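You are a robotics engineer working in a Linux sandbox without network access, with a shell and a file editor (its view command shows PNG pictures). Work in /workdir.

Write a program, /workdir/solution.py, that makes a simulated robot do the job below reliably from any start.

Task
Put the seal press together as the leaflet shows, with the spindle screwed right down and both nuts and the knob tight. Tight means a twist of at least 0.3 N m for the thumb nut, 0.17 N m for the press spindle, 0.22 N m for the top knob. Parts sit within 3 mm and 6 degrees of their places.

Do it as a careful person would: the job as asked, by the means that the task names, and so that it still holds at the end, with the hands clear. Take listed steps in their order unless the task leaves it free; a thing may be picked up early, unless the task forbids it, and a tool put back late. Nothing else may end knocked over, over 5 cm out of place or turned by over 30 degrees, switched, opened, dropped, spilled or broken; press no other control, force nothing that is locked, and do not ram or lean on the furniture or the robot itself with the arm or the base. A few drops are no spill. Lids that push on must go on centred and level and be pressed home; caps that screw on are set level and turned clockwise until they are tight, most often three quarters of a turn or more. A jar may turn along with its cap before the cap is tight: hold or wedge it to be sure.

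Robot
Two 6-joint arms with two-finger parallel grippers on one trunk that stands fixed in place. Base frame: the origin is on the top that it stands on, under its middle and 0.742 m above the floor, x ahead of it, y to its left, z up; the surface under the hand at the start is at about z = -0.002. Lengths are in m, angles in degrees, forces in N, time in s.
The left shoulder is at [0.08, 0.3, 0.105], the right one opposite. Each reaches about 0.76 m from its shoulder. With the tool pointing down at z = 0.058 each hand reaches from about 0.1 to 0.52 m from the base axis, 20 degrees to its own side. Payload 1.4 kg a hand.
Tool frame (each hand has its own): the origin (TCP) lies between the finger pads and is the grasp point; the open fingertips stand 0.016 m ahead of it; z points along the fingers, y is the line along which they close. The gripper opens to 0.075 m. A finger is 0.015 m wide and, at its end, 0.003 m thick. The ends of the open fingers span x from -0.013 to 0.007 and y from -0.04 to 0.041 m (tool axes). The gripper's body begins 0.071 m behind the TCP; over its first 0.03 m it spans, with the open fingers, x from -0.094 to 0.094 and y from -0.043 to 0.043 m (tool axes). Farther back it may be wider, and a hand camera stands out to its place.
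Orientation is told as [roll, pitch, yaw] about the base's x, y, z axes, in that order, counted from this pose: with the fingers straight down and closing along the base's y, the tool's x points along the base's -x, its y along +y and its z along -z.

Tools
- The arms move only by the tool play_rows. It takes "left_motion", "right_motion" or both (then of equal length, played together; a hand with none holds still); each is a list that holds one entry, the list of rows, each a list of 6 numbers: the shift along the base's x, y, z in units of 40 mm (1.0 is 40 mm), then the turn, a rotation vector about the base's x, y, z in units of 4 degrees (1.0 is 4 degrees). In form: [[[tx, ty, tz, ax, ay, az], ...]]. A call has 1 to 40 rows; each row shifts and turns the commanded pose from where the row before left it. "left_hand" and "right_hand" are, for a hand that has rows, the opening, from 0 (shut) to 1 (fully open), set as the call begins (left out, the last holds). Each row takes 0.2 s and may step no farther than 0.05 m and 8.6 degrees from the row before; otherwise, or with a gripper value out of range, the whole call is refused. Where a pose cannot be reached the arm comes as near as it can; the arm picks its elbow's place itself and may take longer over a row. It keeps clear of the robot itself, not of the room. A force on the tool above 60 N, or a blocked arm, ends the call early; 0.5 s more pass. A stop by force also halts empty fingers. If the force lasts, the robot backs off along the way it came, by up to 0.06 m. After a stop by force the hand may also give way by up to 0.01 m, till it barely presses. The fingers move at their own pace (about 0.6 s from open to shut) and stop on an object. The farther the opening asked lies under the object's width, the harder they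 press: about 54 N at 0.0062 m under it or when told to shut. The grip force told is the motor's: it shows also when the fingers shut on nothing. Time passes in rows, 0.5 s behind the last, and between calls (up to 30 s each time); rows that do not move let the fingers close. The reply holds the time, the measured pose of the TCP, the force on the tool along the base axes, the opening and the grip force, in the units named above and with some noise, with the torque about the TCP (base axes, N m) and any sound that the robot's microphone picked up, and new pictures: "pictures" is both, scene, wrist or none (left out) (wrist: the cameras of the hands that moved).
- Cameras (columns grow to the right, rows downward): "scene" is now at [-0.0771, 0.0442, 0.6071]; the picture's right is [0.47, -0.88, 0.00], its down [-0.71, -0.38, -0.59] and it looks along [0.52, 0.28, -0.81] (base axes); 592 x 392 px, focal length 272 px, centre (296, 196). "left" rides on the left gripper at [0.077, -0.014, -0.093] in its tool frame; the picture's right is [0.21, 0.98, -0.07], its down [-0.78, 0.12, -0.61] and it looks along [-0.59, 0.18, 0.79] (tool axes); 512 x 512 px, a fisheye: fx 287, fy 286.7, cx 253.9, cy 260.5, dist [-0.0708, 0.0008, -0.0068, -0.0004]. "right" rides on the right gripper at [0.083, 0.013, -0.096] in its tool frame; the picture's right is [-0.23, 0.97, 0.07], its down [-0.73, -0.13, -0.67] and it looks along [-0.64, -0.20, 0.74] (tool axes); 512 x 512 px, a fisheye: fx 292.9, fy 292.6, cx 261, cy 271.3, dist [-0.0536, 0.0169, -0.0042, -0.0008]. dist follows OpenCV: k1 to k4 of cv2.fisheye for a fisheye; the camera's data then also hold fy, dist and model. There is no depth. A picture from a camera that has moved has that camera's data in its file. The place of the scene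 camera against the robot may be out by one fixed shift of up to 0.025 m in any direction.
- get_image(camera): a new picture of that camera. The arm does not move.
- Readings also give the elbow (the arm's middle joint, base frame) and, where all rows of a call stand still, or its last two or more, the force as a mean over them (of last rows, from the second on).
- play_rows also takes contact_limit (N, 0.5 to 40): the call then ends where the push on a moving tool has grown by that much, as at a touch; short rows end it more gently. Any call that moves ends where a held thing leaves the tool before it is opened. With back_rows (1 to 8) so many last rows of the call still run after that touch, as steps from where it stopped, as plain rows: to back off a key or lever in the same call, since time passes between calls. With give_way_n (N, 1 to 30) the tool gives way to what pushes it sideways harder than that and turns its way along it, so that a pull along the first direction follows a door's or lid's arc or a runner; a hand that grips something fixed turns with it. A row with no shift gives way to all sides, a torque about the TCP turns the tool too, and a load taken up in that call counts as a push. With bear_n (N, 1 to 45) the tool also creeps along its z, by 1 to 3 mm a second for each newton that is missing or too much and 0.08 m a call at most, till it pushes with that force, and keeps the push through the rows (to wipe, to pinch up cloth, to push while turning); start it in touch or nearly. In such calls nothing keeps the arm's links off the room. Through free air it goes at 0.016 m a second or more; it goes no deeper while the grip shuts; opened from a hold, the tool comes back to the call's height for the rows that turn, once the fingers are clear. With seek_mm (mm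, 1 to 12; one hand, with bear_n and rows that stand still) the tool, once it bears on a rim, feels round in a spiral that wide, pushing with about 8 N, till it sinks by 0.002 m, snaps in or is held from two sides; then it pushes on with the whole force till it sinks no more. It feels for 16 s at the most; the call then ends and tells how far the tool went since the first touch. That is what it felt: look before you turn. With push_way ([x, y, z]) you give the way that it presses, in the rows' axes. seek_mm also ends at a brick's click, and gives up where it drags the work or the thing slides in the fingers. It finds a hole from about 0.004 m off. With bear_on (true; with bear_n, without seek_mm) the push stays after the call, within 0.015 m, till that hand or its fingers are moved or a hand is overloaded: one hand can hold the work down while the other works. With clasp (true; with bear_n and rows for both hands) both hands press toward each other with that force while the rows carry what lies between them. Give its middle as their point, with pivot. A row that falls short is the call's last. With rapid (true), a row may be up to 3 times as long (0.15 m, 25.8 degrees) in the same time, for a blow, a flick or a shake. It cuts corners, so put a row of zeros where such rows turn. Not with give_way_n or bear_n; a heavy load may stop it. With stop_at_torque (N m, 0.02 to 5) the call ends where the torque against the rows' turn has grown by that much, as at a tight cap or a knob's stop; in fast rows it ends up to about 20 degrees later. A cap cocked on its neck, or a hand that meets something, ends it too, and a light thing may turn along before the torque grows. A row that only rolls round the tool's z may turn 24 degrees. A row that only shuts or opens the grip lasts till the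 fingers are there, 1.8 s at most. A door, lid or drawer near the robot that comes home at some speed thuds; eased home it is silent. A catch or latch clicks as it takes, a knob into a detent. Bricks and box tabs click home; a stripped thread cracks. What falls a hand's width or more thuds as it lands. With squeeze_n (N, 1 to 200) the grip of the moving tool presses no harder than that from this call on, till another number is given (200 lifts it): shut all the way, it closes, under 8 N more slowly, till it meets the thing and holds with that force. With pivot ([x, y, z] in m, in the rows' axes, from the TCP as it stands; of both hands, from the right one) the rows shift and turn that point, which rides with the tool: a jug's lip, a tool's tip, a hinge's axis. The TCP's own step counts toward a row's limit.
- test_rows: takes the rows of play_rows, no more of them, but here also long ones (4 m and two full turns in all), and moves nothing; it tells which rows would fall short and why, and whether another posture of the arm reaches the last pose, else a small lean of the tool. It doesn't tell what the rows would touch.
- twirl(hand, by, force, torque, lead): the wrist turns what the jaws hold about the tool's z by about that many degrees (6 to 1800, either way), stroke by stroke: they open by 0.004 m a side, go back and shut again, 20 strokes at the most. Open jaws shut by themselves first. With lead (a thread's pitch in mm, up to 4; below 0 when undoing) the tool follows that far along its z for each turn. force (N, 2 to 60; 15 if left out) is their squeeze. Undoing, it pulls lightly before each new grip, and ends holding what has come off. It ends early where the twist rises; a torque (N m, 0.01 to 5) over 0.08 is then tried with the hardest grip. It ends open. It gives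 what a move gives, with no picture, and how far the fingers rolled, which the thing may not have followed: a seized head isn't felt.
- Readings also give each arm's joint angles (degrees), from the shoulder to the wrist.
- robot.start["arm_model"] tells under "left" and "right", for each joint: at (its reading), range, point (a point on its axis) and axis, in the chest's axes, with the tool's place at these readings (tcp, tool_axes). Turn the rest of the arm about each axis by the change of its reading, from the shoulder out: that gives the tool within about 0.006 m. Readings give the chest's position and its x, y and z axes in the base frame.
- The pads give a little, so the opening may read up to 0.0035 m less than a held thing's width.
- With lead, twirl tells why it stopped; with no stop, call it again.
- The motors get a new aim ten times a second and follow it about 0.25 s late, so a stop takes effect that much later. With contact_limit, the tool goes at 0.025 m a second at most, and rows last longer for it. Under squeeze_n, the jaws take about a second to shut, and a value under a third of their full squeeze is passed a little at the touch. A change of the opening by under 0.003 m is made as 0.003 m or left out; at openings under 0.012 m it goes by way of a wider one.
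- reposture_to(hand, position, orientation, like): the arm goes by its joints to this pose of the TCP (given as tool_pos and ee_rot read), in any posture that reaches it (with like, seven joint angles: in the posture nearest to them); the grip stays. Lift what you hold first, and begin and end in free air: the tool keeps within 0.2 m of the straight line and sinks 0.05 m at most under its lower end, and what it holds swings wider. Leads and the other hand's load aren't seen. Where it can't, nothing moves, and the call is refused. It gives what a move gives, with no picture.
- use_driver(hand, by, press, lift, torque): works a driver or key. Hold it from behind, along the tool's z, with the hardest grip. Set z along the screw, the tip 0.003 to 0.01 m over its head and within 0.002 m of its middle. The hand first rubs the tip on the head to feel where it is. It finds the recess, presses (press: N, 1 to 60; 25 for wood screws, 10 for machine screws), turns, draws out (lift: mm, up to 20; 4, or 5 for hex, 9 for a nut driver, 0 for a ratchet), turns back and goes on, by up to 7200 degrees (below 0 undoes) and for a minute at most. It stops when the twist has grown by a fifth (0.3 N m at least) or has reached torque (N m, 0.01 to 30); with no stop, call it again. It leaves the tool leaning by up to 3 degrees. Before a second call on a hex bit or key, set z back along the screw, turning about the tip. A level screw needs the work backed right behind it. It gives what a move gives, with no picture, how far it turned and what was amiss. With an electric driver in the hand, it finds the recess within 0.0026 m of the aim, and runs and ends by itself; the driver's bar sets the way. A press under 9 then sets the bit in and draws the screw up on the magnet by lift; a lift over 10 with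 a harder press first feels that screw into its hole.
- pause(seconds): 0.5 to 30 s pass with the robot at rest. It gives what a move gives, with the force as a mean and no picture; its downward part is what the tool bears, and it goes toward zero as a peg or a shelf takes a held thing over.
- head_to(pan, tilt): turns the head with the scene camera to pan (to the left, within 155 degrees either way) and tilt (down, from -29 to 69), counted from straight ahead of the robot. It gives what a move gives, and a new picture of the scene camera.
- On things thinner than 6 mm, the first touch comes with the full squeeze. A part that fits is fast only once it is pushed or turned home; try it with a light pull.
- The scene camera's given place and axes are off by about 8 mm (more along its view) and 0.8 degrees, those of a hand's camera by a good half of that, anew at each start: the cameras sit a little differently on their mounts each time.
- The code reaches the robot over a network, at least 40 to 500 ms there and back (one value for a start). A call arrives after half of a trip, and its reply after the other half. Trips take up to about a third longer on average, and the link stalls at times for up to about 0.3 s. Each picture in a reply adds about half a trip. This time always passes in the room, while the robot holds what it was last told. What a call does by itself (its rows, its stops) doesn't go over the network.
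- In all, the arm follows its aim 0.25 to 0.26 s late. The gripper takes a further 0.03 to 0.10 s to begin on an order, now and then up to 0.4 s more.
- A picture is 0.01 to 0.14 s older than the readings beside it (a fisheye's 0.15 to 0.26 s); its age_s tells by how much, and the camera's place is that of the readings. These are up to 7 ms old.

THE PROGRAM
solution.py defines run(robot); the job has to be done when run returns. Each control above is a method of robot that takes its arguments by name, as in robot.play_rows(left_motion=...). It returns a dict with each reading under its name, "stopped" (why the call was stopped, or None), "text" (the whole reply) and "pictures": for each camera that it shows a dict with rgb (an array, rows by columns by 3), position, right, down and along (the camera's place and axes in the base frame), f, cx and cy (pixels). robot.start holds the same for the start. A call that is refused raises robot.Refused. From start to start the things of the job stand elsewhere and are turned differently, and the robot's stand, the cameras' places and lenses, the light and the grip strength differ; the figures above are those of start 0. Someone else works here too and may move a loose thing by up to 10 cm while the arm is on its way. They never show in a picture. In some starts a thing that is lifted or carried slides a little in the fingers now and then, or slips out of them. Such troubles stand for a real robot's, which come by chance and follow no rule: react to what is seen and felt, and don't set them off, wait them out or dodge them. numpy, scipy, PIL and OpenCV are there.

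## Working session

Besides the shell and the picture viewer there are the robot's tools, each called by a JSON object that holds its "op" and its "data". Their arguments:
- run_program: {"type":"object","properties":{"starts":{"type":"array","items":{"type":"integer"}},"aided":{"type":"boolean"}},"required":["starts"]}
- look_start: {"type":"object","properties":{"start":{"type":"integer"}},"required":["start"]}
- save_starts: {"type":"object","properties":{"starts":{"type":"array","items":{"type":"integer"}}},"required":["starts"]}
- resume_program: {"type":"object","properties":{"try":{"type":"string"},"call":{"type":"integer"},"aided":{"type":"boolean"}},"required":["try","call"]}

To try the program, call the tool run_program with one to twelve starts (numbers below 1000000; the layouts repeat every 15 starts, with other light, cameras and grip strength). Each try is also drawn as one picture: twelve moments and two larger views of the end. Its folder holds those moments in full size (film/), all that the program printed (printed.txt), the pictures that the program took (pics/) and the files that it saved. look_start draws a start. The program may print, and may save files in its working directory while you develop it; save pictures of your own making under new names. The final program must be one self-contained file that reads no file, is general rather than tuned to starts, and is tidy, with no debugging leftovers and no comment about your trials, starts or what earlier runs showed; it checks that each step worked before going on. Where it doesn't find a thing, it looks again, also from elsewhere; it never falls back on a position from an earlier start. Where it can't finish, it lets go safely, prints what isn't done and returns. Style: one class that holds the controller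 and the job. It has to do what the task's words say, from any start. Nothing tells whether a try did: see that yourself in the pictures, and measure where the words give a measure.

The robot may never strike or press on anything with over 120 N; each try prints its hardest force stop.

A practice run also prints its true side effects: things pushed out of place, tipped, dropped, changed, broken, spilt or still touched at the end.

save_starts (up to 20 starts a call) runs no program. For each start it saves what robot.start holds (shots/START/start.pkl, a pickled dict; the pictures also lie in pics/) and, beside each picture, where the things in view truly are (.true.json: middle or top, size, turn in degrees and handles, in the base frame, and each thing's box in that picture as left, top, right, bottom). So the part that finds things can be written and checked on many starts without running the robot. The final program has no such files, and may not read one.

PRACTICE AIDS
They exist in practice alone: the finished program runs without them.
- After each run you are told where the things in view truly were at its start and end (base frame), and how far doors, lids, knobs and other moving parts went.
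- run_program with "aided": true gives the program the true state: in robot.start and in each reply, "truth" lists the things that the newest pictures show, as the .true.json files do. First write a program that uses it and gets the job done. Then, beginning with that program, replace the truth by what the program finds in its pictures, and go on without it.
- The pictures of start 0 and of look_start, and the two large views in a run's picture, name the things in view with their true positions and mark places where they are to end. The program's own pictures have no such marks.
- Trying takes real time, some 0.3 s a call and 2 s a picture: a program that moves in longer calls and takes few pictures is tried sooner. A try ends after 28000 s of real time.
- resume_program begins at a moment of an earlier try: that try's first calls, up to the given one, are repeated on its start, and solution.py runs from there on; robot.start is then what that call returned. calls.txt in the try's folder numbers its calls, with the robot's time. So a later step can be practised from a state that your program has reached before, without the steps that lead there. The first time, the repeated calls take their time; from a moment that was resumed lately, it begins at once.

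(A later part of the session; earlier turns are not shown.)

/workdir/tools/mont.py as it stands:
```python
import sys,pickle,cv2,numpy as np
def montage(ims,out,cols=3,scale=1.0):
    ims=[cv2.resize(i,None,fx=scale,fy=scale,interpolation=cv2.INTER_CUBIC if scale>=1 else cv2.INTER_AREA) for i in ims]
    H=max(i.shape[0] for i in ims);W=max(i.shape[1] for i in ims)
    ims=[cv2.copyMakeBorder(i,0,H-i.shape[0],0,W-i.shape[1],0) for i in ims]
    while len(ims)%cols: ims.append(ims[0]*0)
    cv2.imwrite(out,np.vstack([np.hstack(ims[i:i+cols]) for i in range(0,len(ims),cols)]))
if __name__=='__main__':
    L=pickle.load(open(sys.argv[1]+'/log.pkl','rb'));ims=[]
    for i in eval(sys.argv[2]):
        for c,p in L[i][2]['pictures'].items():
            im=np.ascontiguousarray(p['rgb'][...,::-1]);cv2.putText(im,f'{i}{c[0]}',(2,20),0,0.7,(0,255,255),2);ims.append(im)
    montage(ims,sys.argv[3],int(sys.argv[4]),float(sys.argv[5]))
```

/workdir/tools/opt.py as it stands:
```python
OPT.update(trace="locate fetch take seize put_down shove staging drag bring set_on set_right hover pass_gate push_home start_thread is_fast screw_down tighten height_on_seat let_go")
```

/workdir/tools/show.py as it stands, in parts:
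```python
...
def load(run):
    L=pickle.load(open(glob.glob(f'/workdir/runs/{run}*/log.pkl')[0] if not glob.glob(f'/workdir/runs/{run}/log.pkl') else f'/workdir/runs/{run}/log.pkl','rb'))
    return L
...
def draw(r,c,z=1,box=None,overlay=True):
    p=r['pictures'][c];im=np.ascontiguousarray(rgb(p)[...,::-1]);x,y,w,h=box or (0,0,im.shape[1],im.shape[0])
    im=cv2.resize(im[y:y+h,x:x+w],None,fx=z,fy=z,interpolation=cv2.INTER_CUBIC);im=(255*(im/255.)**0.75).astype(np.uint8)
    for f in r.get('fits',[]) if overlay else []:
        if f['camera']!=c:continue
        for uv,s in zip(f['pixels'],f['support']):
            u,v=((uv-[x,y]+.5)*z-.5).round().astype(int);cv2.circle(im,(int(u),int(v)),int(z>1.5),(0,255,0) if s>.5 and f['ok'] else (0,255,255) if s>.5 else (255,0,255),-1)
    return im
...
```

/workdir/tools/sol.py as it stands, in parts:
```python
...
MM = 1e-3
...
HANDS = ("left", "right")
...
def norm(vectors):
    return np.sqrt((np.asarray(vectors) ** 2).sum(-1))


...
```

View /workdir/tmp/a.png

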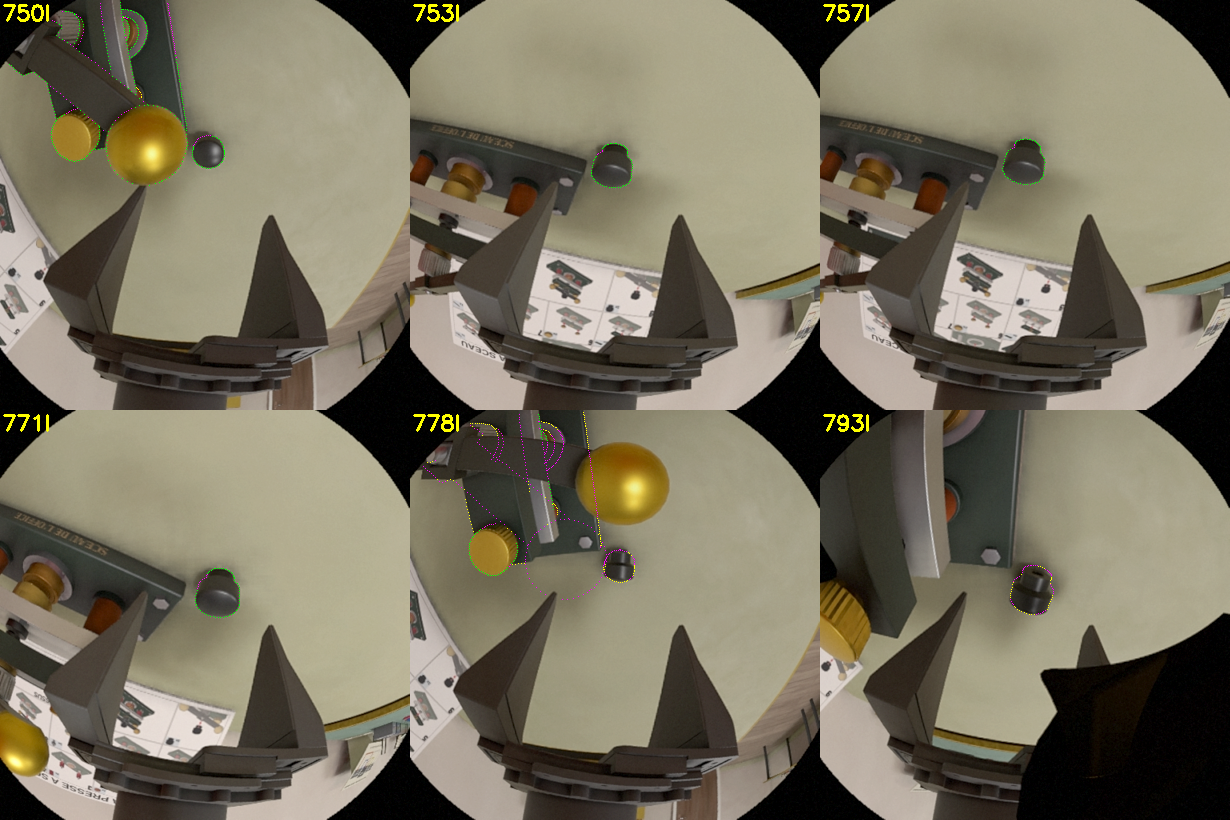

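```bash
cd /workdir/tools && cat > dr.py <<'E'
from sol import *
for run,n in [('019_start42',189),('019_start43',169),('018_start32',118),('018_start32',452),('018_start32',617),('018_start42',306),('018_start42',905)]+eval(sys.argv[1] if len(sys.argv)>1 else '[]'):
    L=pickle.load(open(f'../runs/{run}/log.pkl','rb'));_,k,r=L[n];h=[h for h in HANDS if h+'_motion' in k][0]
    R=np.array(k[h+'_motion'][0]);P=np.array(L[n-1][2][h+'_tool_pos'])/MM+np.cumsum(R[:,:3],0)*40
    print(run,n,r['stopped'][:17],'from',(np.array(L[n-1][2][h+'_tool_pos'])/MM).round(),'stop',(np.array(r[h+'_tool_pos'])/MM).round(),'rows',len(R),'z',P[:,2].round().astype(int)[:24],'step',(norm(R[:8,:3])*40).round(),'rot',(norm(R[:8,3:])*4).round(), r['text'].split('sound')[-1][:60] if 'sound' in r['text'] else '')
E
python3 dr.py | cut -c1-330; grep "see cand plate" ../runs/019_start42/dev.txt | head -8 | cut -c1-120; python3 - <<'E'
from show import *
ims=[]
for run,i,box in [('019_start42',201,None),('019_start43',175,None),('019_start45',793,(200,160,128,128))]:
    L=load(run);c=list(L[i][2]['pictures'])[0];ims.append(draw(L[i][2],c,3 if box else .8,box,False))
montage(ims,'/workdir/tmp/a.png',3)
E
```

```text
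019_start42 189 stopped in row 6  from [ 447. -118.   54.] stop [ 357. -214.  136.] rows 6 z [ 70  99 131 160 140 128] step [21. 38. 45. 45. 33. 19.] rot [1. 2. 3. 3. 5. 3.] 
019_start43 169 stopped in row 7  from [ 499. -264.   59.] stop [ 331. -106.  158.] rows 9 z [ 65  79  96 111 127 141 155 148 132] step [20. 36. 41. 41. 41. 41. 41. 22.] rot [1. 1. 1. 1. 1. 1. 1. 0.] 
018_start32 118 stopped in row 6  from [124. 130.  69.] stop [ 95. -50. 111.] rows 12 z [ 82  98 110 115 112 111 122 132 141 147 148 146] step [18. 36. 42. 42. 42. 32. 43. 42.] rot [1. 0. 0. 0. 0. 1. 4. 4.] 
018_start32 452 stopped in row 5  from [ 230. -307.   44.] stop [ 287. -382.  136.] rows 9 z [ 56  77 105 136 145 117  87  59  43] step [19. 34. 40. 40. 29. 43. 40. 34.] rot [4. 5. 6. 6. 4. 1. 0. 0.] 
018_start32 617 stopped in row 5  from [ 436. -308.   42.] stop [ 413. -200.  155.] rows 10 z [ 57  85 117 149 180 210 233 198 171 158] step [22. 39. 45. 45. 45. 45. 40. 45.] rot [1. 3. 4. 4. 4. 4. 3. 8.] 
018_start42 306 stopped in row 5  from [77. 46. 58.] stop [210.   4. 101.] rows 11 z [ 63  74  87  99 112 125 137 150 162 145 134] step [22. 36. 42. 42. 43. 43. 43. 43.] rot [1. 1. 1. 1. 1. 1. 1. 1.] 
018_start42 905 stopped in row 4  from [288. -62.  17.] stop [288. -64.  52.] rows 4 z [28 39 51 57] step [11. 12. 11.  6.] rot [0. 0. 0. 0.] 
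[3 6s] see cand plate face 0 m 27.99 sc 0.82 col 0.74 sh 1.00 len 167 [476. -112. -3.]
[3 6s] see cand plate face 0 m -0.00 sc 0.58 col 0.35 sh 1.00 len 191 [524. -420. -3.]
[3 6s] see cand plate face 0 m -0.00 sc 0.57 col 0.48 sh 1.00 len 173 [460. -92. -3.]
[177 232s]   see cand plate face 0 m 59.44 sc 0.97 col 0.90 sh 1.00 len 835 [452. -116. -2.]
[201 277s]   see cand plate face 0 m -0.00 sc 0.49 col 0.03 sh 0.93 len 406 [468. -160. -2.]
[203 282s]   see cand plate face 0 m 0.00 sc 0.65 col 0.31 sh 1.00 len 172 [492. -116. -2.]
[203 282s]   see cand plate face 0 m -0.00 sc 0.52 col 0.36 sh 1.00 len 143 [540. -168. -2.]
[203 282s]   see cand plate face 0 m 0.00 sc 0.61 col 0.31 sh 1.00 len 178 [476. -136. -2.]
```

View /workdir/tmp/a.png

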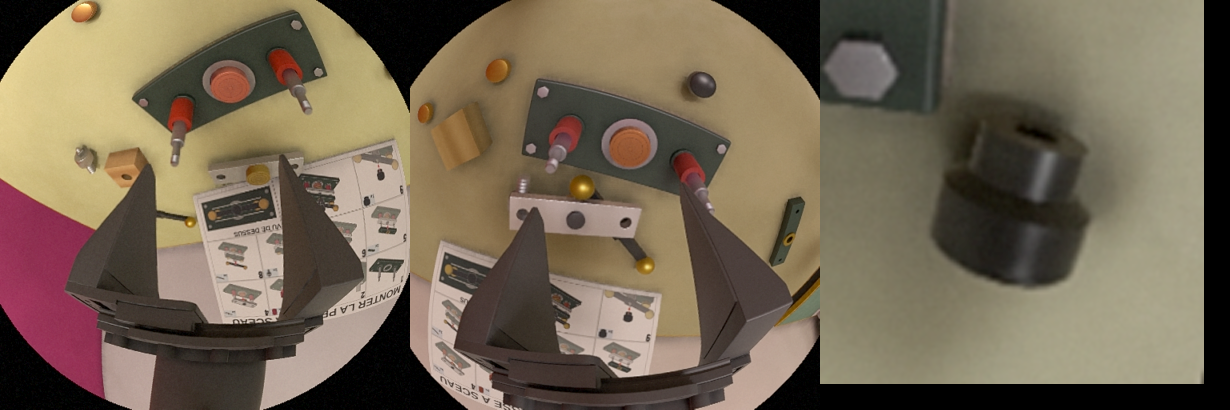

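```bash
cd /workdir && wc -l src/*.py && cat src/10_geometry.py src/20_shapes.py src/45_parts.py
```

```text
  126 src/10_geometry.py
   83 src/20_shapes.py
  127 src/30_fit.py
   75 src/35_detect.py
  108 src/40_arm.py
   32 src/45_parts.py
  352 src/50_core.py
  199 src/60_find.py
  593 src/70_job.py
 1695 total
"""Puts the seal press together: counter die, sleeves, die plate, bridge, nuts, spindle, fly arm, knob.

Every thing is a few convex solids whose outline is fitted to the pictures. All fits feed one
least-squares estimate of the arms' errors, the cameras' mounts, the size of the kit and the places of
the things. The arms are soft, so touch is read from how far the hand stays behind its aim.
"""
from contextlib import suppress
from itertools import product
from types import SimpleNamespace as Record

import cv2
import numpy as np
from scipy.spatial import ConvexHull
from scipy.spatial.transform import Rotation

MM = 1e-3
DEG = np.pi / 180
HANDS = ("left", "right")
X, Y, Z = np.eye(3)


# ---------------------------------------------------------------- poses and cameras

def pose(rotation=np.eye(3), position=(0, 0, 0)):
    """Homogeneous transforms; like the other helpers here it also takes stacks."""
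    rotation, position = np.asarray(rotation, float), np.asarray(position, float)
    result = np.zeros(np.broadcast_shapes(rotation.shape[:-2], position.shape[:-1]) + (4, 4))
    result[..., :3, :3], result[..., :3, 3], result[..., 3, 3] = rotation, position, 1
    return result


def shift(x=0, y=0, z=0):
    return pose(position=np.stack(np.broadcast_arrays(x, y, z), -1))


def turn(axis, angle=1.0):
    vectors = np.asarray(angle, float)[..., None] * axis
    return pose(Rotation.from_rotvec(vectors.reshape(-1, 3)).as_matrix().reshape(vectors.shape + (3,)))


def inverse(frame):
    back = np.swapaxes(frame[..., :3, :3], -1, -2)
    return pose(back, -(back @ frame[..., :3, 3:])[..., 0])


def carry(frame, points):
    """Points given in a frame, in the axes in which that frame is given."""
    origin = frame[:3, 3] if frame.ndim == 2 else frame[..., None, :3, 3]
    return np.asarray(points, float) @ np.swapaxes(frame[..., :3, :3], -1, -2) + origin


def nudge(frame, step):
    return frame @ pose(position=step[..., :3]) @ turn(step[..., 3:])


def gap(first, second):
    """The step, in the first frame's axes, that nudges it onto the second."""
    change = inverse(first) @ second
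    return np.concatenate([change[..., :3, 3], Rotation.from_matrix(change[..., :3, :3]).as_rotvec()], -1)


def norm(vectors):
    return np.sqrt((np.asarray(vectors) ** 2).sum(-1))


def unit(vectors):
    return vectors / (norm(vectors)[..., None] + 1e-15)


def heading(vector):
    return np.arctan2(vector[..., 1], vector[..., 0])


def wrap(angle, period=2 * np.pi):
    return (angle + period / 2) % period - period / 2


def rescaled(frame, factor):
    return pose(frame[..., :3, :3], frame[..., :3, 3] * factor)


DOWN = turn(Y, np.pi)


def lens_gain(picture, angle):
    return np.polyval([*picture["dist"][::-1], 1], np.minimum(angle ** 2, 1.7))


def project(picture, points):
    """Pixels of points that are given in the camera's axes."""
    if picture.get("model") == "fisheye":
        radius = norm(points[..., :2]) + 1e-12
        angle = np.arctan2(radius, points[..., 2])
        gain = angle * lens_gain(picture, angle) / radius
    else:
        gain = 1 / np.maximum(points[..., 2], 0.02)
    focus = np.array([picture["f"], picture.get("fy", picture["f"])])
    return points[..., :2] * gain[..., None] * focus + [picture["cx"] - 0.5, picture["cy"] - 0.5]


def sight_lines(picture, pixels):
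    """The ways, in the camera's axes, in which pixels look."""
    focus = np.array([picture["f"], picture.get("fy", picture["f"])])
    flat = (np.asarray(pixels, float) - [picture["cx"] - 0.5, picture["cy"] - 0.5]) / focus
    angle = np.arctan(norm(flat))
    if picture.get("model") == "fisheye":
        for _ in range(8):
            angle = norm(flat) / lens_gain(picture, angle)
    return np.concatenate([unit(flat) * np.sin(angle)[..., None], np.cos(angle)[..., None]], -1)


def told_camera(picture):
    axes = np.array([picture["right"], picture["down"], picture["along"]]).T
    return pose(Rotation.from_matrix(axes).as_matrix(), picture["position"])


def told_tool(reply, hand):
    spin = Rotation.from_euler("xyz", reply[hand + "_ee_rot"], degrees=True)
    return pose(spin.as_matrix(), reply[hand + "_tool_pos"]) @ DOWN


def sample(image, pixels):
    pixels = np.asarray(pixels, np.float32)
    return cv2.remap(image, pixels[..., 0], pixels[..., 1], cv2.INTER_LINEAR, borderMode=cv2.BORDER_REPLICATE)


# ---------------------------------------------------------------- shapes (in mm, for a kit of size 1)

def solid(paint, corners, spacing=2.2):
    """A convex solid with its faces' planes and with points strung along its edges."""
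    corners = np.asarray(corners, float) * MM
    hull = ConvexHull(corners, qhull_options="Qt C-1e-9")
    planes, face = np.unique(hull.equations.round(7), axis=0, return_inverse=True)
    face = face.ravel()
    marks = []
    for (index, triangle), side in product(enumerate(hull.simplices), range(3)):
        faces = face[index], face[hull.neighbors[index, side]]
        if faces[0] < faces[1]:
            start, end = corners[np.delete(triangle, side)]
            count = int(norm(end - start) / (spacing * MM)) + 1
            run = (end - start) / count
            marks += [[*(start + run * (step + 0.5)), *run, *faces] for step in range(count)]
    marks = np.array(marks)
    middle = corners.mean(0)
    return Record(paint=paint, corners=corners, middle=middle, radius=norm(corners - middle).max(), planes=planes,
                  points=marks[:, :3], runs=marks[:, 3:6], faces=marks[:, 6:].astype(int))


def lathe(paint, profile, x=0, y=0, sides=24):
    angles = np.arange(sides) * 2 * np.pi / sides
    gain = 3 / (2 + np.cos(np.pi / sides))
    return solid(paint, [[x + gain * r * np.cos(a), y + gain * r * np.sin(a), z] for r, z in profile for a in angles])


def disc(paint, radius, z, x=0, y=0, sides=24):
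    return lathe(paint, [(radius, z - 0.05), (radius, z + 0.05)], x, y, sides)


def box(paint, length, width, low, high, x=0, y=0, spacing=2.2):
    return solid(paint, list(product((x - length / 2, x + length / 2), (y - width / 2, y + width / 2), (low, high))),
                 spacing)


def moved(shape, frame, size=1.0):
    grown = frame @ np.diag([size, size, size, 1])
    result = []
    for part in shape:
        normals = part.planes[:, :3] @ frame[:3, :3].T
        result.append(Record(paint=part.paint, corners=carry(grown, part.corners), middle=carry(grown, part.middle),
                             planes=np.c_[normals, size * part.planes[:, 3] - normals @ frame[:3, 3]],
                             radius=size * part.radius, points=carry(grown, part.points),
                             runs=part.runs @ grown[:3, :3].T, faces=part.faces))
    return result


def finger(side):
    cuts = [[(x, side * y, z) for x in (6.5, back) for y in (inner, outer)] for z, back, inner, outer in
            ((13.6, -5.5, -0.17, 2.87), (-12.3, -28.2, 0.54, 7.5), (-55.3, -68.6, 4, 25.4), (-66, -68.6, 4, 25.4))]
    return [solid("finger", cuts[0] + cuts[1]), solid("finger", cuts[1] + cuts[2] + cuts[3])]


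POSTS = (-62, 62)
BALL = [(15 * np.sin(a), 12 - 14.9 * np.cos(a)) for a in (np.arange(8) + 0.5) * np.pi / 8]
FINGERS = {side: finger(side) for side in (-1, 1)}
SHAPES = {
    "base": [box("green", 219.8, 89.6, 0.7, 14.7), disc("steel", 27.9, 21.9, sides=36), disc("green", 20.7, 22, sides=36),
             *(disc("steel", 5.4, 19.2, x, y, 12) for x in (-98.1, 98.1) for y in (-32.1, 32.1)),
             *(lathe("steel", [(6.9, 22), (6.9, 83.7), (5.9, 84.7)], x, sides=16) for x in POSTS),
             *(lathe("steel", [(3.9, 84.7), (3.9, 108.1), (3.1, 108.9)], x, sides=16) for x in POSTS)],
    "die": [lathe("copper", [(19.5, 0), (20, 1), (20, 17.2), (19.2, 18)], sides=32)],
    "sleeve": [lathe("red", [(12.5, 0), (12.5, 34)]), disc("hole", 7.5, 34)],
    "plate": [box("polish", 156, 41.6, 14.2, 28.3), lathe("black", [(10.9, 28.3), (10.9, 34)]),
              lathe("brass", [(19.8, 0), (19.8, 14.2)]), *(disc("hole", 7.8, 28.3, x) for x in POSTS)],
    "bridge": [box("green", 156, 35.7, 0, 18.1), lathe("brass", [(14.9, 18.1), (14.9, 22.3)]), disc("hole", 8.6, 22.3),
               *(disc("hole", 4.8, 18.1, x, sides=12) for x in POSTS)],
    "nut": [lathe("brass", [(13.5, 5.3), (14.2, 6), (14.2, 15.3), (13.5, 16)], sides=32), lathe("brass", [(8, 0), (8, 5.3)]),
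            disc("hole", 4.2, 0, sides=12)],
    "spindle": [lathe("steel", [(15.1, 29.8), (15.8, 30.5), (15.8, 49.2), (15.1, 49.9)], sides=32),
                lathe("thread", [(7.3, 0), (7.3, 29.8)], sides=16), box("square", 11.3, 11.3, 49.9, 58.4),
                lathe("square", [(3.8, 58.4), (3.8, 66.2), (3.2, 66.8)], sides=16)],
    "fly arm": [box("black", 146, 15.8, 0, 9.8), box("black", 25.9, 25.9, 0, 9.9),
                *(lathe("brass", BALL, x, sides=18) for x in (-82, 82))],
    "knob": [lathe("black", [(11, 9), (14.4, 12), (14.4, 23), (13.4, 24.6), (6, 28)]), lathe("black", [(9.9, 0), (9.9, 9)])],
    "block": [box("wood", 60, 60, 0, 35.4)],
}
PALE = ("steel", "thread", "square", "polish", "wood")  # paints that may look much like the table
ROUND = ("die", "sleeve", "nut", "knob", "spindle")



# ---------------------------------------------------------------- the parts (in mm, for a kit of size 1)

def part(grip, width, seat, gates, squeeze=200, pitch=0, twist=0):
    """grip: height at which it is held. seat and gates: height of its foot when it is home, and where it may catch on
    the way there. twist: what counts as tight (N m)."""
    return Record(grip=grip, width=width, seat=seat, gates=gates, squeeze=squeeze, pitch=pitch, twist=twist)


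PARTS = {
    "die": part(16, 40, 16, (22,)),
    "sleeve": part(25, 25, 22, (109, 84), squeeze=20),
    "plate": part(20, 42, 42, (95, 70)),
    "bridge": part(10, 36, 84, (109,)),
    "nut": part(11, 27.2, 102, (109,), pitch=1.25, twist=0.3),
    "spindle": part(41, 31, 76, (106,), pitch=2, twist=0.17),
    "fly arm": part(8.5, 26, 127, (143, 135)),
    "knob": part(17.5, 29, 136, (143,), pitch=1.25, twist=0.22),
}
STEPS = (("die", 0), ("sleeve", -62), ("sleeve", 62), ("plate", 0), ("bridge", 0), ("nut", -62), ("nut", 62),
         ("spindle", 0), ("fly arm", 0), ("knob", 0))
MIDDLES = {"base": 0, "block": 17.5 * MM, **{kind: PARTS[kind].grip * MM for kind in PARTS}}
KIT = ("base", "bridge", "fly arm", "plate", "block", "die", "sleeve", "sleeve", "knob", "nut", "nut", "spindle")
FACES = {"spindle": (0, 90), "sleeve": (0, 90), "knob": (0, 90), "nut": (0, 90, 180)}  # how far it may lie tipped over
FAINT = {"spindle": 0.52, "block": 0.6, "bridge": 0.62, "plate": 0.66}  # the share of the outline that has to show, where it is low
CAPS = ("nut", "knob")  # they stay on only once their thread has caught
SPINDLE_THREAD = 12.4  # how far above its seat the spindle rests before it is screwed in
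HOME_WITHIN = 0.0028
ENDS = {"plate": (-66, 66), "bridge": (-66, 66), "fly arm": (-82, 82)}
HOSTS = {"spindle": "bridge", "fly arm": "spindle", "knob": "spindle"}
SEARCH = [(0, 0)] * 2 + [(0.75 * MM * n ** 0.5 * np.cos(2.4 * n), 0.75 * MM * n ** 0.5 * np.sin(2.4 * n)) for n in range(1, 15)]
```

```bash
cd /workdir && cat src/50_core.py
```

```text
# ---------------------------------------------------------------- the controller and the job

class SealPress:
    """Trouble that a step can't get over is raised as RuntimeError."""

    def __init__(self, robot):
        self.robot, self.reply = robot, robot.start
        self.mean, self.doubt = np.zeros(0), np.zeros((0, 0))
        self.size_slot, self.table_slot = self.unknown([0.05], 1), self.unknown([0.006], -0.003)
        self.head = Record(shift=self.unknown([0.014] * 3), mount=self.unknown([0.008, 0.008, 0.012] + [0.8 * DEG] * 3))
        self.arms = [self.new_arm(hand) for hand in HANDS]
        *self.kit, self.stand_in = (Record(kind=kind, slot=self.unknown(np.zeros(6)), rest=None, found=False, fitted=False)
                                    for kind in (*KIT, None))
        self.base, self.worker = self.kit[0], None
        self.done, self.backdrop, self.furniture = [], [], list(NECK)
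        for arm in self.arms:
            x, y = arm.foot[:2] / MM
            self.furniture += [box("robot", 76, 204, -20, 22, x, y, 20), lathe("robot", [(48, 0), (48, 70)], x, y, 12),
                               lathe("robot", [(62, 70), (62, 145)], x, y, 12)]

    # ------------------------------------------------------------ the estimate (an iterated Kalman filter)

    def unknown(self, spread, value=0):
        slot = slice(len(self.mean), len(self.mean) + len(spread))
        self.mean, self.doubt = np.pad(self.mean, (0, len(spread))), np.pad(self.doubt, (0, len(spread)))
        self.forget(slot, spread)
        self.mean[slot] = value
        return slot

    def forget(self, slot, spread, kept=0.0):
        self.mean[slot] *= kept
        self.doubt[slot] *= kept
        self.doubt[:, slot] *= kept
        self.doubt[slot, slot] += (1 - kept ** 2) * np.diag(np.square(spread))

    def linearise(self, function):
        values = function(self.mean + np.eye(len(self.mean) + 1, len(self.mean), -1) * 1e-6)
        return values[0], (values[1:] - values[0]).T / 1e-6

    def learn(self, miss, noise, gate=np.inf):
        """Takes in that miss(state) is zero within the noise, unless that is too unlikely."""
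        before = self.mean
        for _ in range(3):
            value, slopes = self.linearise(miss)
            value = value + slopes @ (before - self.mean)
            expected = slopes @ self.doubt @ slopes.T + noise
            gain = np.linalg.solve(expected, slopes @ self.doubt).T
            self.mean = before - gain @ value
        self.surprise = value @ np.linalg.solve(expected, value)
        if self.surprise > gate:
            self.mean = before
            return False
        rest = np.eye(len(before)) - gain @ slopes
        self.doubt = rest @ self.doubt @ rest.T + gain @ noise @ gain.T
        return True

    @property
    def size(self):
        return self.mean[self.size_slot][0]

    @property
    def mm(self):
        """One millimetre of the shapes, at the size of this kit."""
        return self.size * MM

    @property
    def things(self):
        """All that has been seen. A thing that isn't found any more counts as lying where it last was."""
        return [thing for thing in self.kit if thing.rest is not None]

    def new_arm(self, hand):
        told = told_tool(self.reply, hand)
        foot = np.array(self.reply["chest position"]) + [*self.reply["arm_model"][hand]["point"][0][:2], 0]
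        joints = solve_joints(shift(*-foot) @ told)
        arm = Record(hand=hand, foot=foot, joints=joints, aim=joints, side=np.zeros(6), held=None, width=FULL_OPENING,
                     lens=inverse(told) @ told_camera(self.reply["pictures"][hand]), lessons=0,
                     parking=PARKING * [np.sign(foot[1]), 1, 1, 1, 1, 1],
                     offset=self.unknown(np.array([0.7, 1, 1, 5, 1.5, 1.5]) * DEG), shift=self.unknown([0.03] * 3),
                     give=self.unknown(np.array([0, 0.08, 0.15, 0.5, 1, 0]) * DEG, np.array([0, 0.07, 0.2, 0.7, 1.5, 0]) * DEG),
                     play=self.unknown([0.07 * DEG] * 6), drift=self.unknown([0.12 * DEG] * 6),
                     mount=self.unknown([0.004] * 3 + [0.45 * DEG] * 3))
        home = skeleton(HOME)[-1][:3, 3] + foot
        self.learn(lambda state: self.tool(arm, HOME, state)[..., :3, 3] - home, np.eye(3) * 0.005 ** 2)
        return arm

    def joint_errors(self, arm, joints, state):
        return (state[..., arm.offset] + state[..., arm.drift] + state[..., arm.give] * weight_torques(joints)
                - state[..., arm.play] * arm.side)

    def links(self, arm, joints, state):
        foot = pose(position=arm.foot + state[..., arm.shift])
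        return [foot @ frame for frame in skeleton(joints + self.joint_errors(arm, joints, state))]

    def tool(self, arm, joints=None, state=None):
        """Where the tool truly is when the joints read so."""
        return self.links(arm, arm.joints if joints is None else joints, self.mean if state is None else state)[-1]

    def posture(self, arm, tool):
        """What the joints have to read for the tool truly to be there."""
        joints = solve_joints(shift(*-arm.foot - self.mean[arm.shift]) @ tool)
        return joints - self.joint_errors(arm, joints - self.mean[arm.offset], self.mean)

    def camera(self, picture, state=None):
        state, arm = self.mean if state is None else state, picture["arm"]
        if arm is None:
            return pose(position=state[..., self.head.shift]) @ nudge(told_camera(picture), state[..., self.head.mount])
        return nudge(self.tool(arm, picture["joints"], state) @ arm.lens, state[..., arm.mount])

    def support(self, thing, state):
        """The frame that a thing moves with: a hand's, the base's or the table's."""
        for arm in self.arms:
            if arm.held is thing:
                return self.tool(arm, state=state)
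        return self.place(self.base, state) if thing.fitted else shift(z=state[..., self.table_slot][..., 0])

    def place(self, thing, state=None):
        state = self.mean if state is None else state
        return self.support(thing, state) @ nudge(thing.rest, state[..., thing.slot])

    def expect(self, thing, place, spread):
        """From now on the thing is thought to be there, give or take spread (mm and degrees, in its support's axes)."""
        thing.rest = inverse(self.support(thing, self.mean)) @ place
        self.forget(thing.slot, np.zeros(6))
        back, pivot = thing.rest[:3, :3].T, Z * MIDDLES[thing.kind]
        steps = np.block([[back, np.cross(pivot, back.T).T], [0 * back, back]]) * spread * ([MM] * 3 + [DEG] * 3)
        self.doubt[thing.slot, thing.slot] = steps @ steps.T

    def middle(self, thing):
        return carry(self.place(thing), Z * MIDDLES[thing.kind] * self.size)

    def solids(self, things):
        return [part for thing in things for part in moved(SHAPES[thing.kind], self.place(thing), self.size)]

    def leaflet_and_wall(self):
        return self.backdrop and moved(self.backdrop, self.place(self.base))

    # ------------------------------------------------------------ looking

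    def fingers(self, arm):
        return [part for side, shape in FINGERS.items() for part in moved(shape, shift(y=side * arm.width / 2))]

    def limbs(self, arm, joints):
        frames = self.links(arm, joints, self.mean)
        return [part for link, shape in LIMBS.items() for part in moved(shape, frames[link])]

    def develop(self, shot, arm=None):
        """A picture with its linear light and the mask of what the lens and the hand leave free."""
        light = cv2.GaussianBlur((shot["rgb"].astype(np.float32) / 160) ** 2.2, (0, 0), 0.7)
        picture = dict(shot, arm=arm, light=light, joints=arm and arm.joints)
        picture["lit"] = np.pad(np.ones(np.subtract(light.shape[:2], 6), np.uint8), 3)
        if arm:
            rim = turn(Z, np.arange(90) * 4 * DEG) @ turn(Y, 63 * DEG)
            picture["lit"] &= cv2.fillConvexPoly(0 * picture["lit"], project(picture, rim[:, :3, 2]).astype(np.int32), 1)
        picture["free"] = picture["lit"].copy()
        for other in self.arms:
            shape = moved(self.fingers(arm) + PALM, self.tool(arm)) if other is arm else self.limbs(other, other.joints)
            blot(picture["free"], picture, shape, inverse(self.camera(picture)))
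        return picture

    def look(self, arm):
        self.follow(arm, [arm.aim], pictures="wrist")
        return self.develop(self.reply["pictures"][arm.hand], arm)

    def sight_fingers(self, picture):
        """Learns how the camera sits on the hand."""
        arm = picture["arm"]

        def view(state):
            return inverse(nudge(arm.lens, state[..., arm.mount]))
        fit = self.match(picture, self.fingers(arm), view, picture["lit"])
        if fit and fit.score > 0.55:
            self.learn(lambda state: gap(fit.frame, view(state)), self.fit_noise(fit, 0.004) * 3, 40)

    def match(self, picture, shape, view, free, around=()):
        """The best fit of a shape near where view(state) expects it in the camera's axes."""
        frame = prior = view(self.mean)
        slopes = self.linearise(lambda state: gap(prior, view(state)))[1]
        doubt = slopes @ self.doubt @ slopes.T + np.diag(np.square([0.3 * MM] * 3 + [0.15 * DEG] * 3))
        marks, random = outline(shape, inverse(prior)[:3, 3], around), np.random.default_rng(0)
        edges = find_edges(picture, marks, prior, 2, free)
        if edges is None:
            return None
        blur = np.sqrt(np.percentile(((edges.slopes @ doubt) * edges.slopes).sum(1), 80))
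        shares, reaches = ((2, 0.4, 0.1), (8, 5, 3)) if blur > 4 else ((2,), (4, 3))
        for share in shares:
            steps = random.multivariate_normal(np.zeros(6), share * doubt, int(np.clip(share * blur ** 2 / 2, 3 * len(shares), 60)))
            steps[0] = 0
            fits = [fit_outline(picture, marks, nudge(frame, step), prior, 4 * doubt, reaches, free) for step in steps]
            if not any(fits):
                return None
            frame = max(filter(None, fits), key=lambda fit: fit.support.sum() * fit.score).frame
            marks = outline(shape, inverse(frame)[:3, 3], around)
        return fit_outline(picture, marks, frame, prior, 9 * doubt, (3, 2, 2), free)

    @staticmethod
    def fit_noise(fit, size_error):
        sight = inverse(fit.frame)[:3, 3] * size_error
        noise = 2 * np.linalg.inv(fit.knowledge + np.eye(6)) + np.diag(np.square([0.1 * MM] * 3 + [0.05 * DEG] * 3))
        noise[:3, :3] += np.outer(sight, sight)
        return noise

    def view_of(self, thing, picture):
        """For a state, the pose in the camera's axes that a thing of size 1 would need to look like this one."""
        return lambda state: rescaled(inverse(self.camera(picture, state)) @ self.place(thing, state), 1 / state[..., self.size_slot])

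    def take_in(self, thing, picture, fit):
        view, noise = self.view_of(thing, picture), self.fit_noise(fit, 0.008 if thing.kind in ROUND else 0.002)
        return self.learn(lambda state: gap(fit.frame, view(state)), noise, 40)

    def trace(self, thing, picture):
        """The fit of a thing's outline near where it is expected, or None if it is hidden."""
        others = self.solids(other for other in self.kit if other.found and other is not thing) + self.leaflet_and_wall()
        around = moved(others, rescaled(inverse(self.place(thing)), 1 / self.size), 1 / self.size)
        fit = self.match(picture, SHAPES[thing.kind], self.view_of(thing, picture), picture["free"], around)
        return fit if fit and fit.shown > 0.3 and fit.length.sum() > (40 if picture["arm"] else 20) else None

    def sight(self, thing, picture, strictness=0.8):
        """Looks for a thing where it is expected and learns from it. Tells whether it is there, or None if it is hidden."""
        fit = self.trace(thing, picture)
        return fit and bool(fit.score > strictness * FAINT.get(thing.kind, 0.7)) and self.take_in(thing, picture, fit)

    def sight_parts(self, picture, reach=0.3):
        """Sights what lies near the camera. A loose thing that isn't at its place no longer counts as found."""
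        eye, held = self.camera(picture)[:3, 3], picture["arm"] and picture["arm"].held
        for thing in self.kit[1:]:
            if thing.found and thing is not held and norm(self.middle(thing) - eye) < reach:
                thing.found = self.sight(thing, picture) is not False or thing.fitted

    def sight_all(self, picture, reach=0.3):
        if norm(self.middle(self.base) - self.camera(picture)[:3, 3]) < reach + 0.15:
            self.sight(self.base, picture)
        self.sight_parts(picture, reach)

    # ------------------------------------------------------------ moving

    def call(self, name, **arguments):
        try:
            self.reply = getattr(self.robot, name)(**arguments)
        except self.robot.Refused as refusal:
            raise RuntimeError(f"the robot refused a call ({refusal})") from refusal
        for arm in self.arms:
            joints = solve_joints(shift(*-arm.foot) @ told_tool(self.reply, arm.hand)) - PLAY * arm.side
            if norm(joints - arm.joints) > 0.1 * DEG:
                self.forget(arm.drift, [0.12 * DEG] * 6, 0.85 * np.exp(-norm(joints - arm.joints)))
            arm.joints, arm.width = joints, self.reply[arm.hand + "_grip_width"]

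    def follow(self, arm, path, opening=None, **options):
        """Plays one row for each posture. A joint that turns back is sent across its dead band at once."""
        aims = [arm.aim + DEAD_BAND * arm.side]
        for joints in path:
            arm.side = np.clip(arm.side + (joints - arm.aim) / (0.04 * DEG), -1, 1)
            arm.aim = joints
            aims.append(joints + DEAD_BAND * arm.side)
        tools = skeleton(np.array(aims))[-1]
        turns = Rotation.from_matrix((tools[1:] @ inverse(tools[:-1]))[:, :3, :3]).as_rotvec()
        rows = []
        for row in np.c_[np.diff(tools[:, :3, 3], axis=0) / 0.04, turns / (4 * DEG)]:
            count = int(max(norm(row[:3]) / 1.24, norm(row[3:]) / 2.14) / (3 if options.get("rapid") else 1)) + 1
            rows += [(row / count).tolist()] * count
        if opening is not None:
            options[arm.hand + "_hand"] = float(np.clip(opening / FULL_OPENING, 0, 1))
        for first in range(0, len(rows), 40):
            self.call("play_rows", **{arm.hand + "_motion": [rows[first:first + 40]]}, **options)
            if self.reply["stopped"]:
                arm.aim = arm.joints
                return False
        return True

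    def line(self, arm, goal, stride=0.3):
        """Postures along the straight way from the present aim to a pose of the tool."""
        start = self.tool(arm, arm.aim)
        corners = self.posture(arm, nudge(start, np.linspace(0, 1, 7)[1:, None] * gap(start, goal)))
        return spread_rows([arm.aim, *np.clip(corners, *LIMITS)], stride)

    def slide(self, arm, goal, stride=0.3, **options):
        return self.follow(arm, self.line(arm, goal, stride), **options)

    def rise(self, arm, height, stride=0.3):
        self.slide(arm, shift(z=height) @ self.tool(arm), stride)
        arm.aim = arm.joints

    def grip(self, arm, opening, squeeze=200):
        self.follow(arm, [arm.aim], opening, squeeze_n=squeeze)

    def body(self, arm, path, width):
        """Beads that cover the arm at each posture, and their radii."""
        frames = self.links(arm, np.asarray(path), self.mean)
        finger_beads = FINGER_BEADS + [0, width / 2, 0, 0]
        lens = nudge(arm.lens, self.mean[arm.mount]) @ shift(z=-0.008)
        groups = {**ARM_BEADS, 6: np.vstack([HAND_BEADS, finger_beads, finger_beads * [1, -1, 1, 1], [*lens[:3, 3], 0.019]])}
        return (np.concatenate([carry(frames[link], group[:, :3]) for link, group in groups.items()], 1),
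                np.concatenate([group[:, 3] for group in groups.values()]))

    def obstacles(self, arm, *spared):
        """The solids that an arm has to keep off while the other is parked; the table is the last."""
        things = (thing for thing in self.things if not any(thing is free for free in (arm.held, *spared)))
        other = self.other(arm)
        return [*self.furniture, *self.leaflet_and_wall(), *self.limbs(other, other.parking), *self.solids(things),
                *moved(TABLE, shift(z=self.mean[self.table_slot][0]))]

    def other(self, arm):
        return self.arms[arm is self.arms[0]]

    def clearance(self, arm, path, obstacles, width=None):
        points, radii = self.body(arm, path, arm.width if width is None else width)
        if arm.held:
            load = np.vstack([part.points[::9] for part in self.solids([arm.held])])
            load = carry(self.tool(arm, np.asarray(path)) @ inverse(self.tool(arm)), load)
            points, radii = np.concatenate([points, load], 1), np.pad(radii, (0, load.shape[1]))
        return room_between(points, radii, obstacles)

    def travel(self, arm, goal, opening=None):
        """Goes to a posture by the shortest of some ways that keeps well clear of everything."""
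        if goal is not arm.parking:
            self.park(self.other(arm))
        start, obstacles, width = arm.aim, self.obstacles(arm), max(arm.width, opening or 0)
        routes = [[start, goal]]
        for height, radius in product((0.24, 0.3, 0.36, 0.42), (0.5, 0.36, 0.27, 0.18)):
            first, second = hoist(start, height, radius), hoist(goal, height, radius)
            routes += [[start, *stops, goal] for stops in ([first], [second], [first, second])
                       if joint_room(np.array(stops)).min() > -DEG]
        best, best_spare = None, -np.inf
        for route in sorted(routes, key=lambda route: norm(np.diff(route, axis=0)[:, :4]).sum()):
            path = np.vstack([start, spread_rows(route, 0.35)])
            room = self.clearance(arm, path, obstacles, width)
            along = np.arange(len(path)) * 0.002
            wanted = np.minimum(0.025, np.minimum(0.7 * room[0] + along, 0.7 * room[-1] + along[::-1]))
            spare = (room - wanted)[1:].min()
            if spare > best_spare:
                best, best_spare = route, spare
            if spare >= 0:
                break
        if best_spare < -0.02:
            raise RuntimeError("no clear way for the arm")
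        arrived = self.follow(arm, spread_rows(best), opening)
        arm.aim = arm.joints
        if not arrived or np.abs(arm.joints - goal).max() > 6 * DEG:
            raise RuntimeError(f"the {arm.hand} arm did not arrive ({self.reply['stopped']})")

    def park(self, arm):
        if np.abs(arm.joints - arm.parking).max() > 6 * DEG:
            self.travel(arm, arm.parking)

    def settle(self, arm, goal, way=-Z):
        """Goes to a pose nearby so that every joint ends ready to move on along way, without slack."""
        joints, onward = self.posture(arm, np.array([goal, shift(*0.01 * way) @ goal]))
        side = np.where(np.abs(onward - joints) > 0.1 * DEG, np.sign(onward - joints), np.where(arm.side < 0, -1, 1))
        back = joints - side * 1.5 * DEAD_BAND
        self.follow(arm, np.clip([*spread_rows([arm.aim, back], 0.4), back, (back + joints) / 2, joints], *LIMITS))
        arm.aim = arm.joints
```

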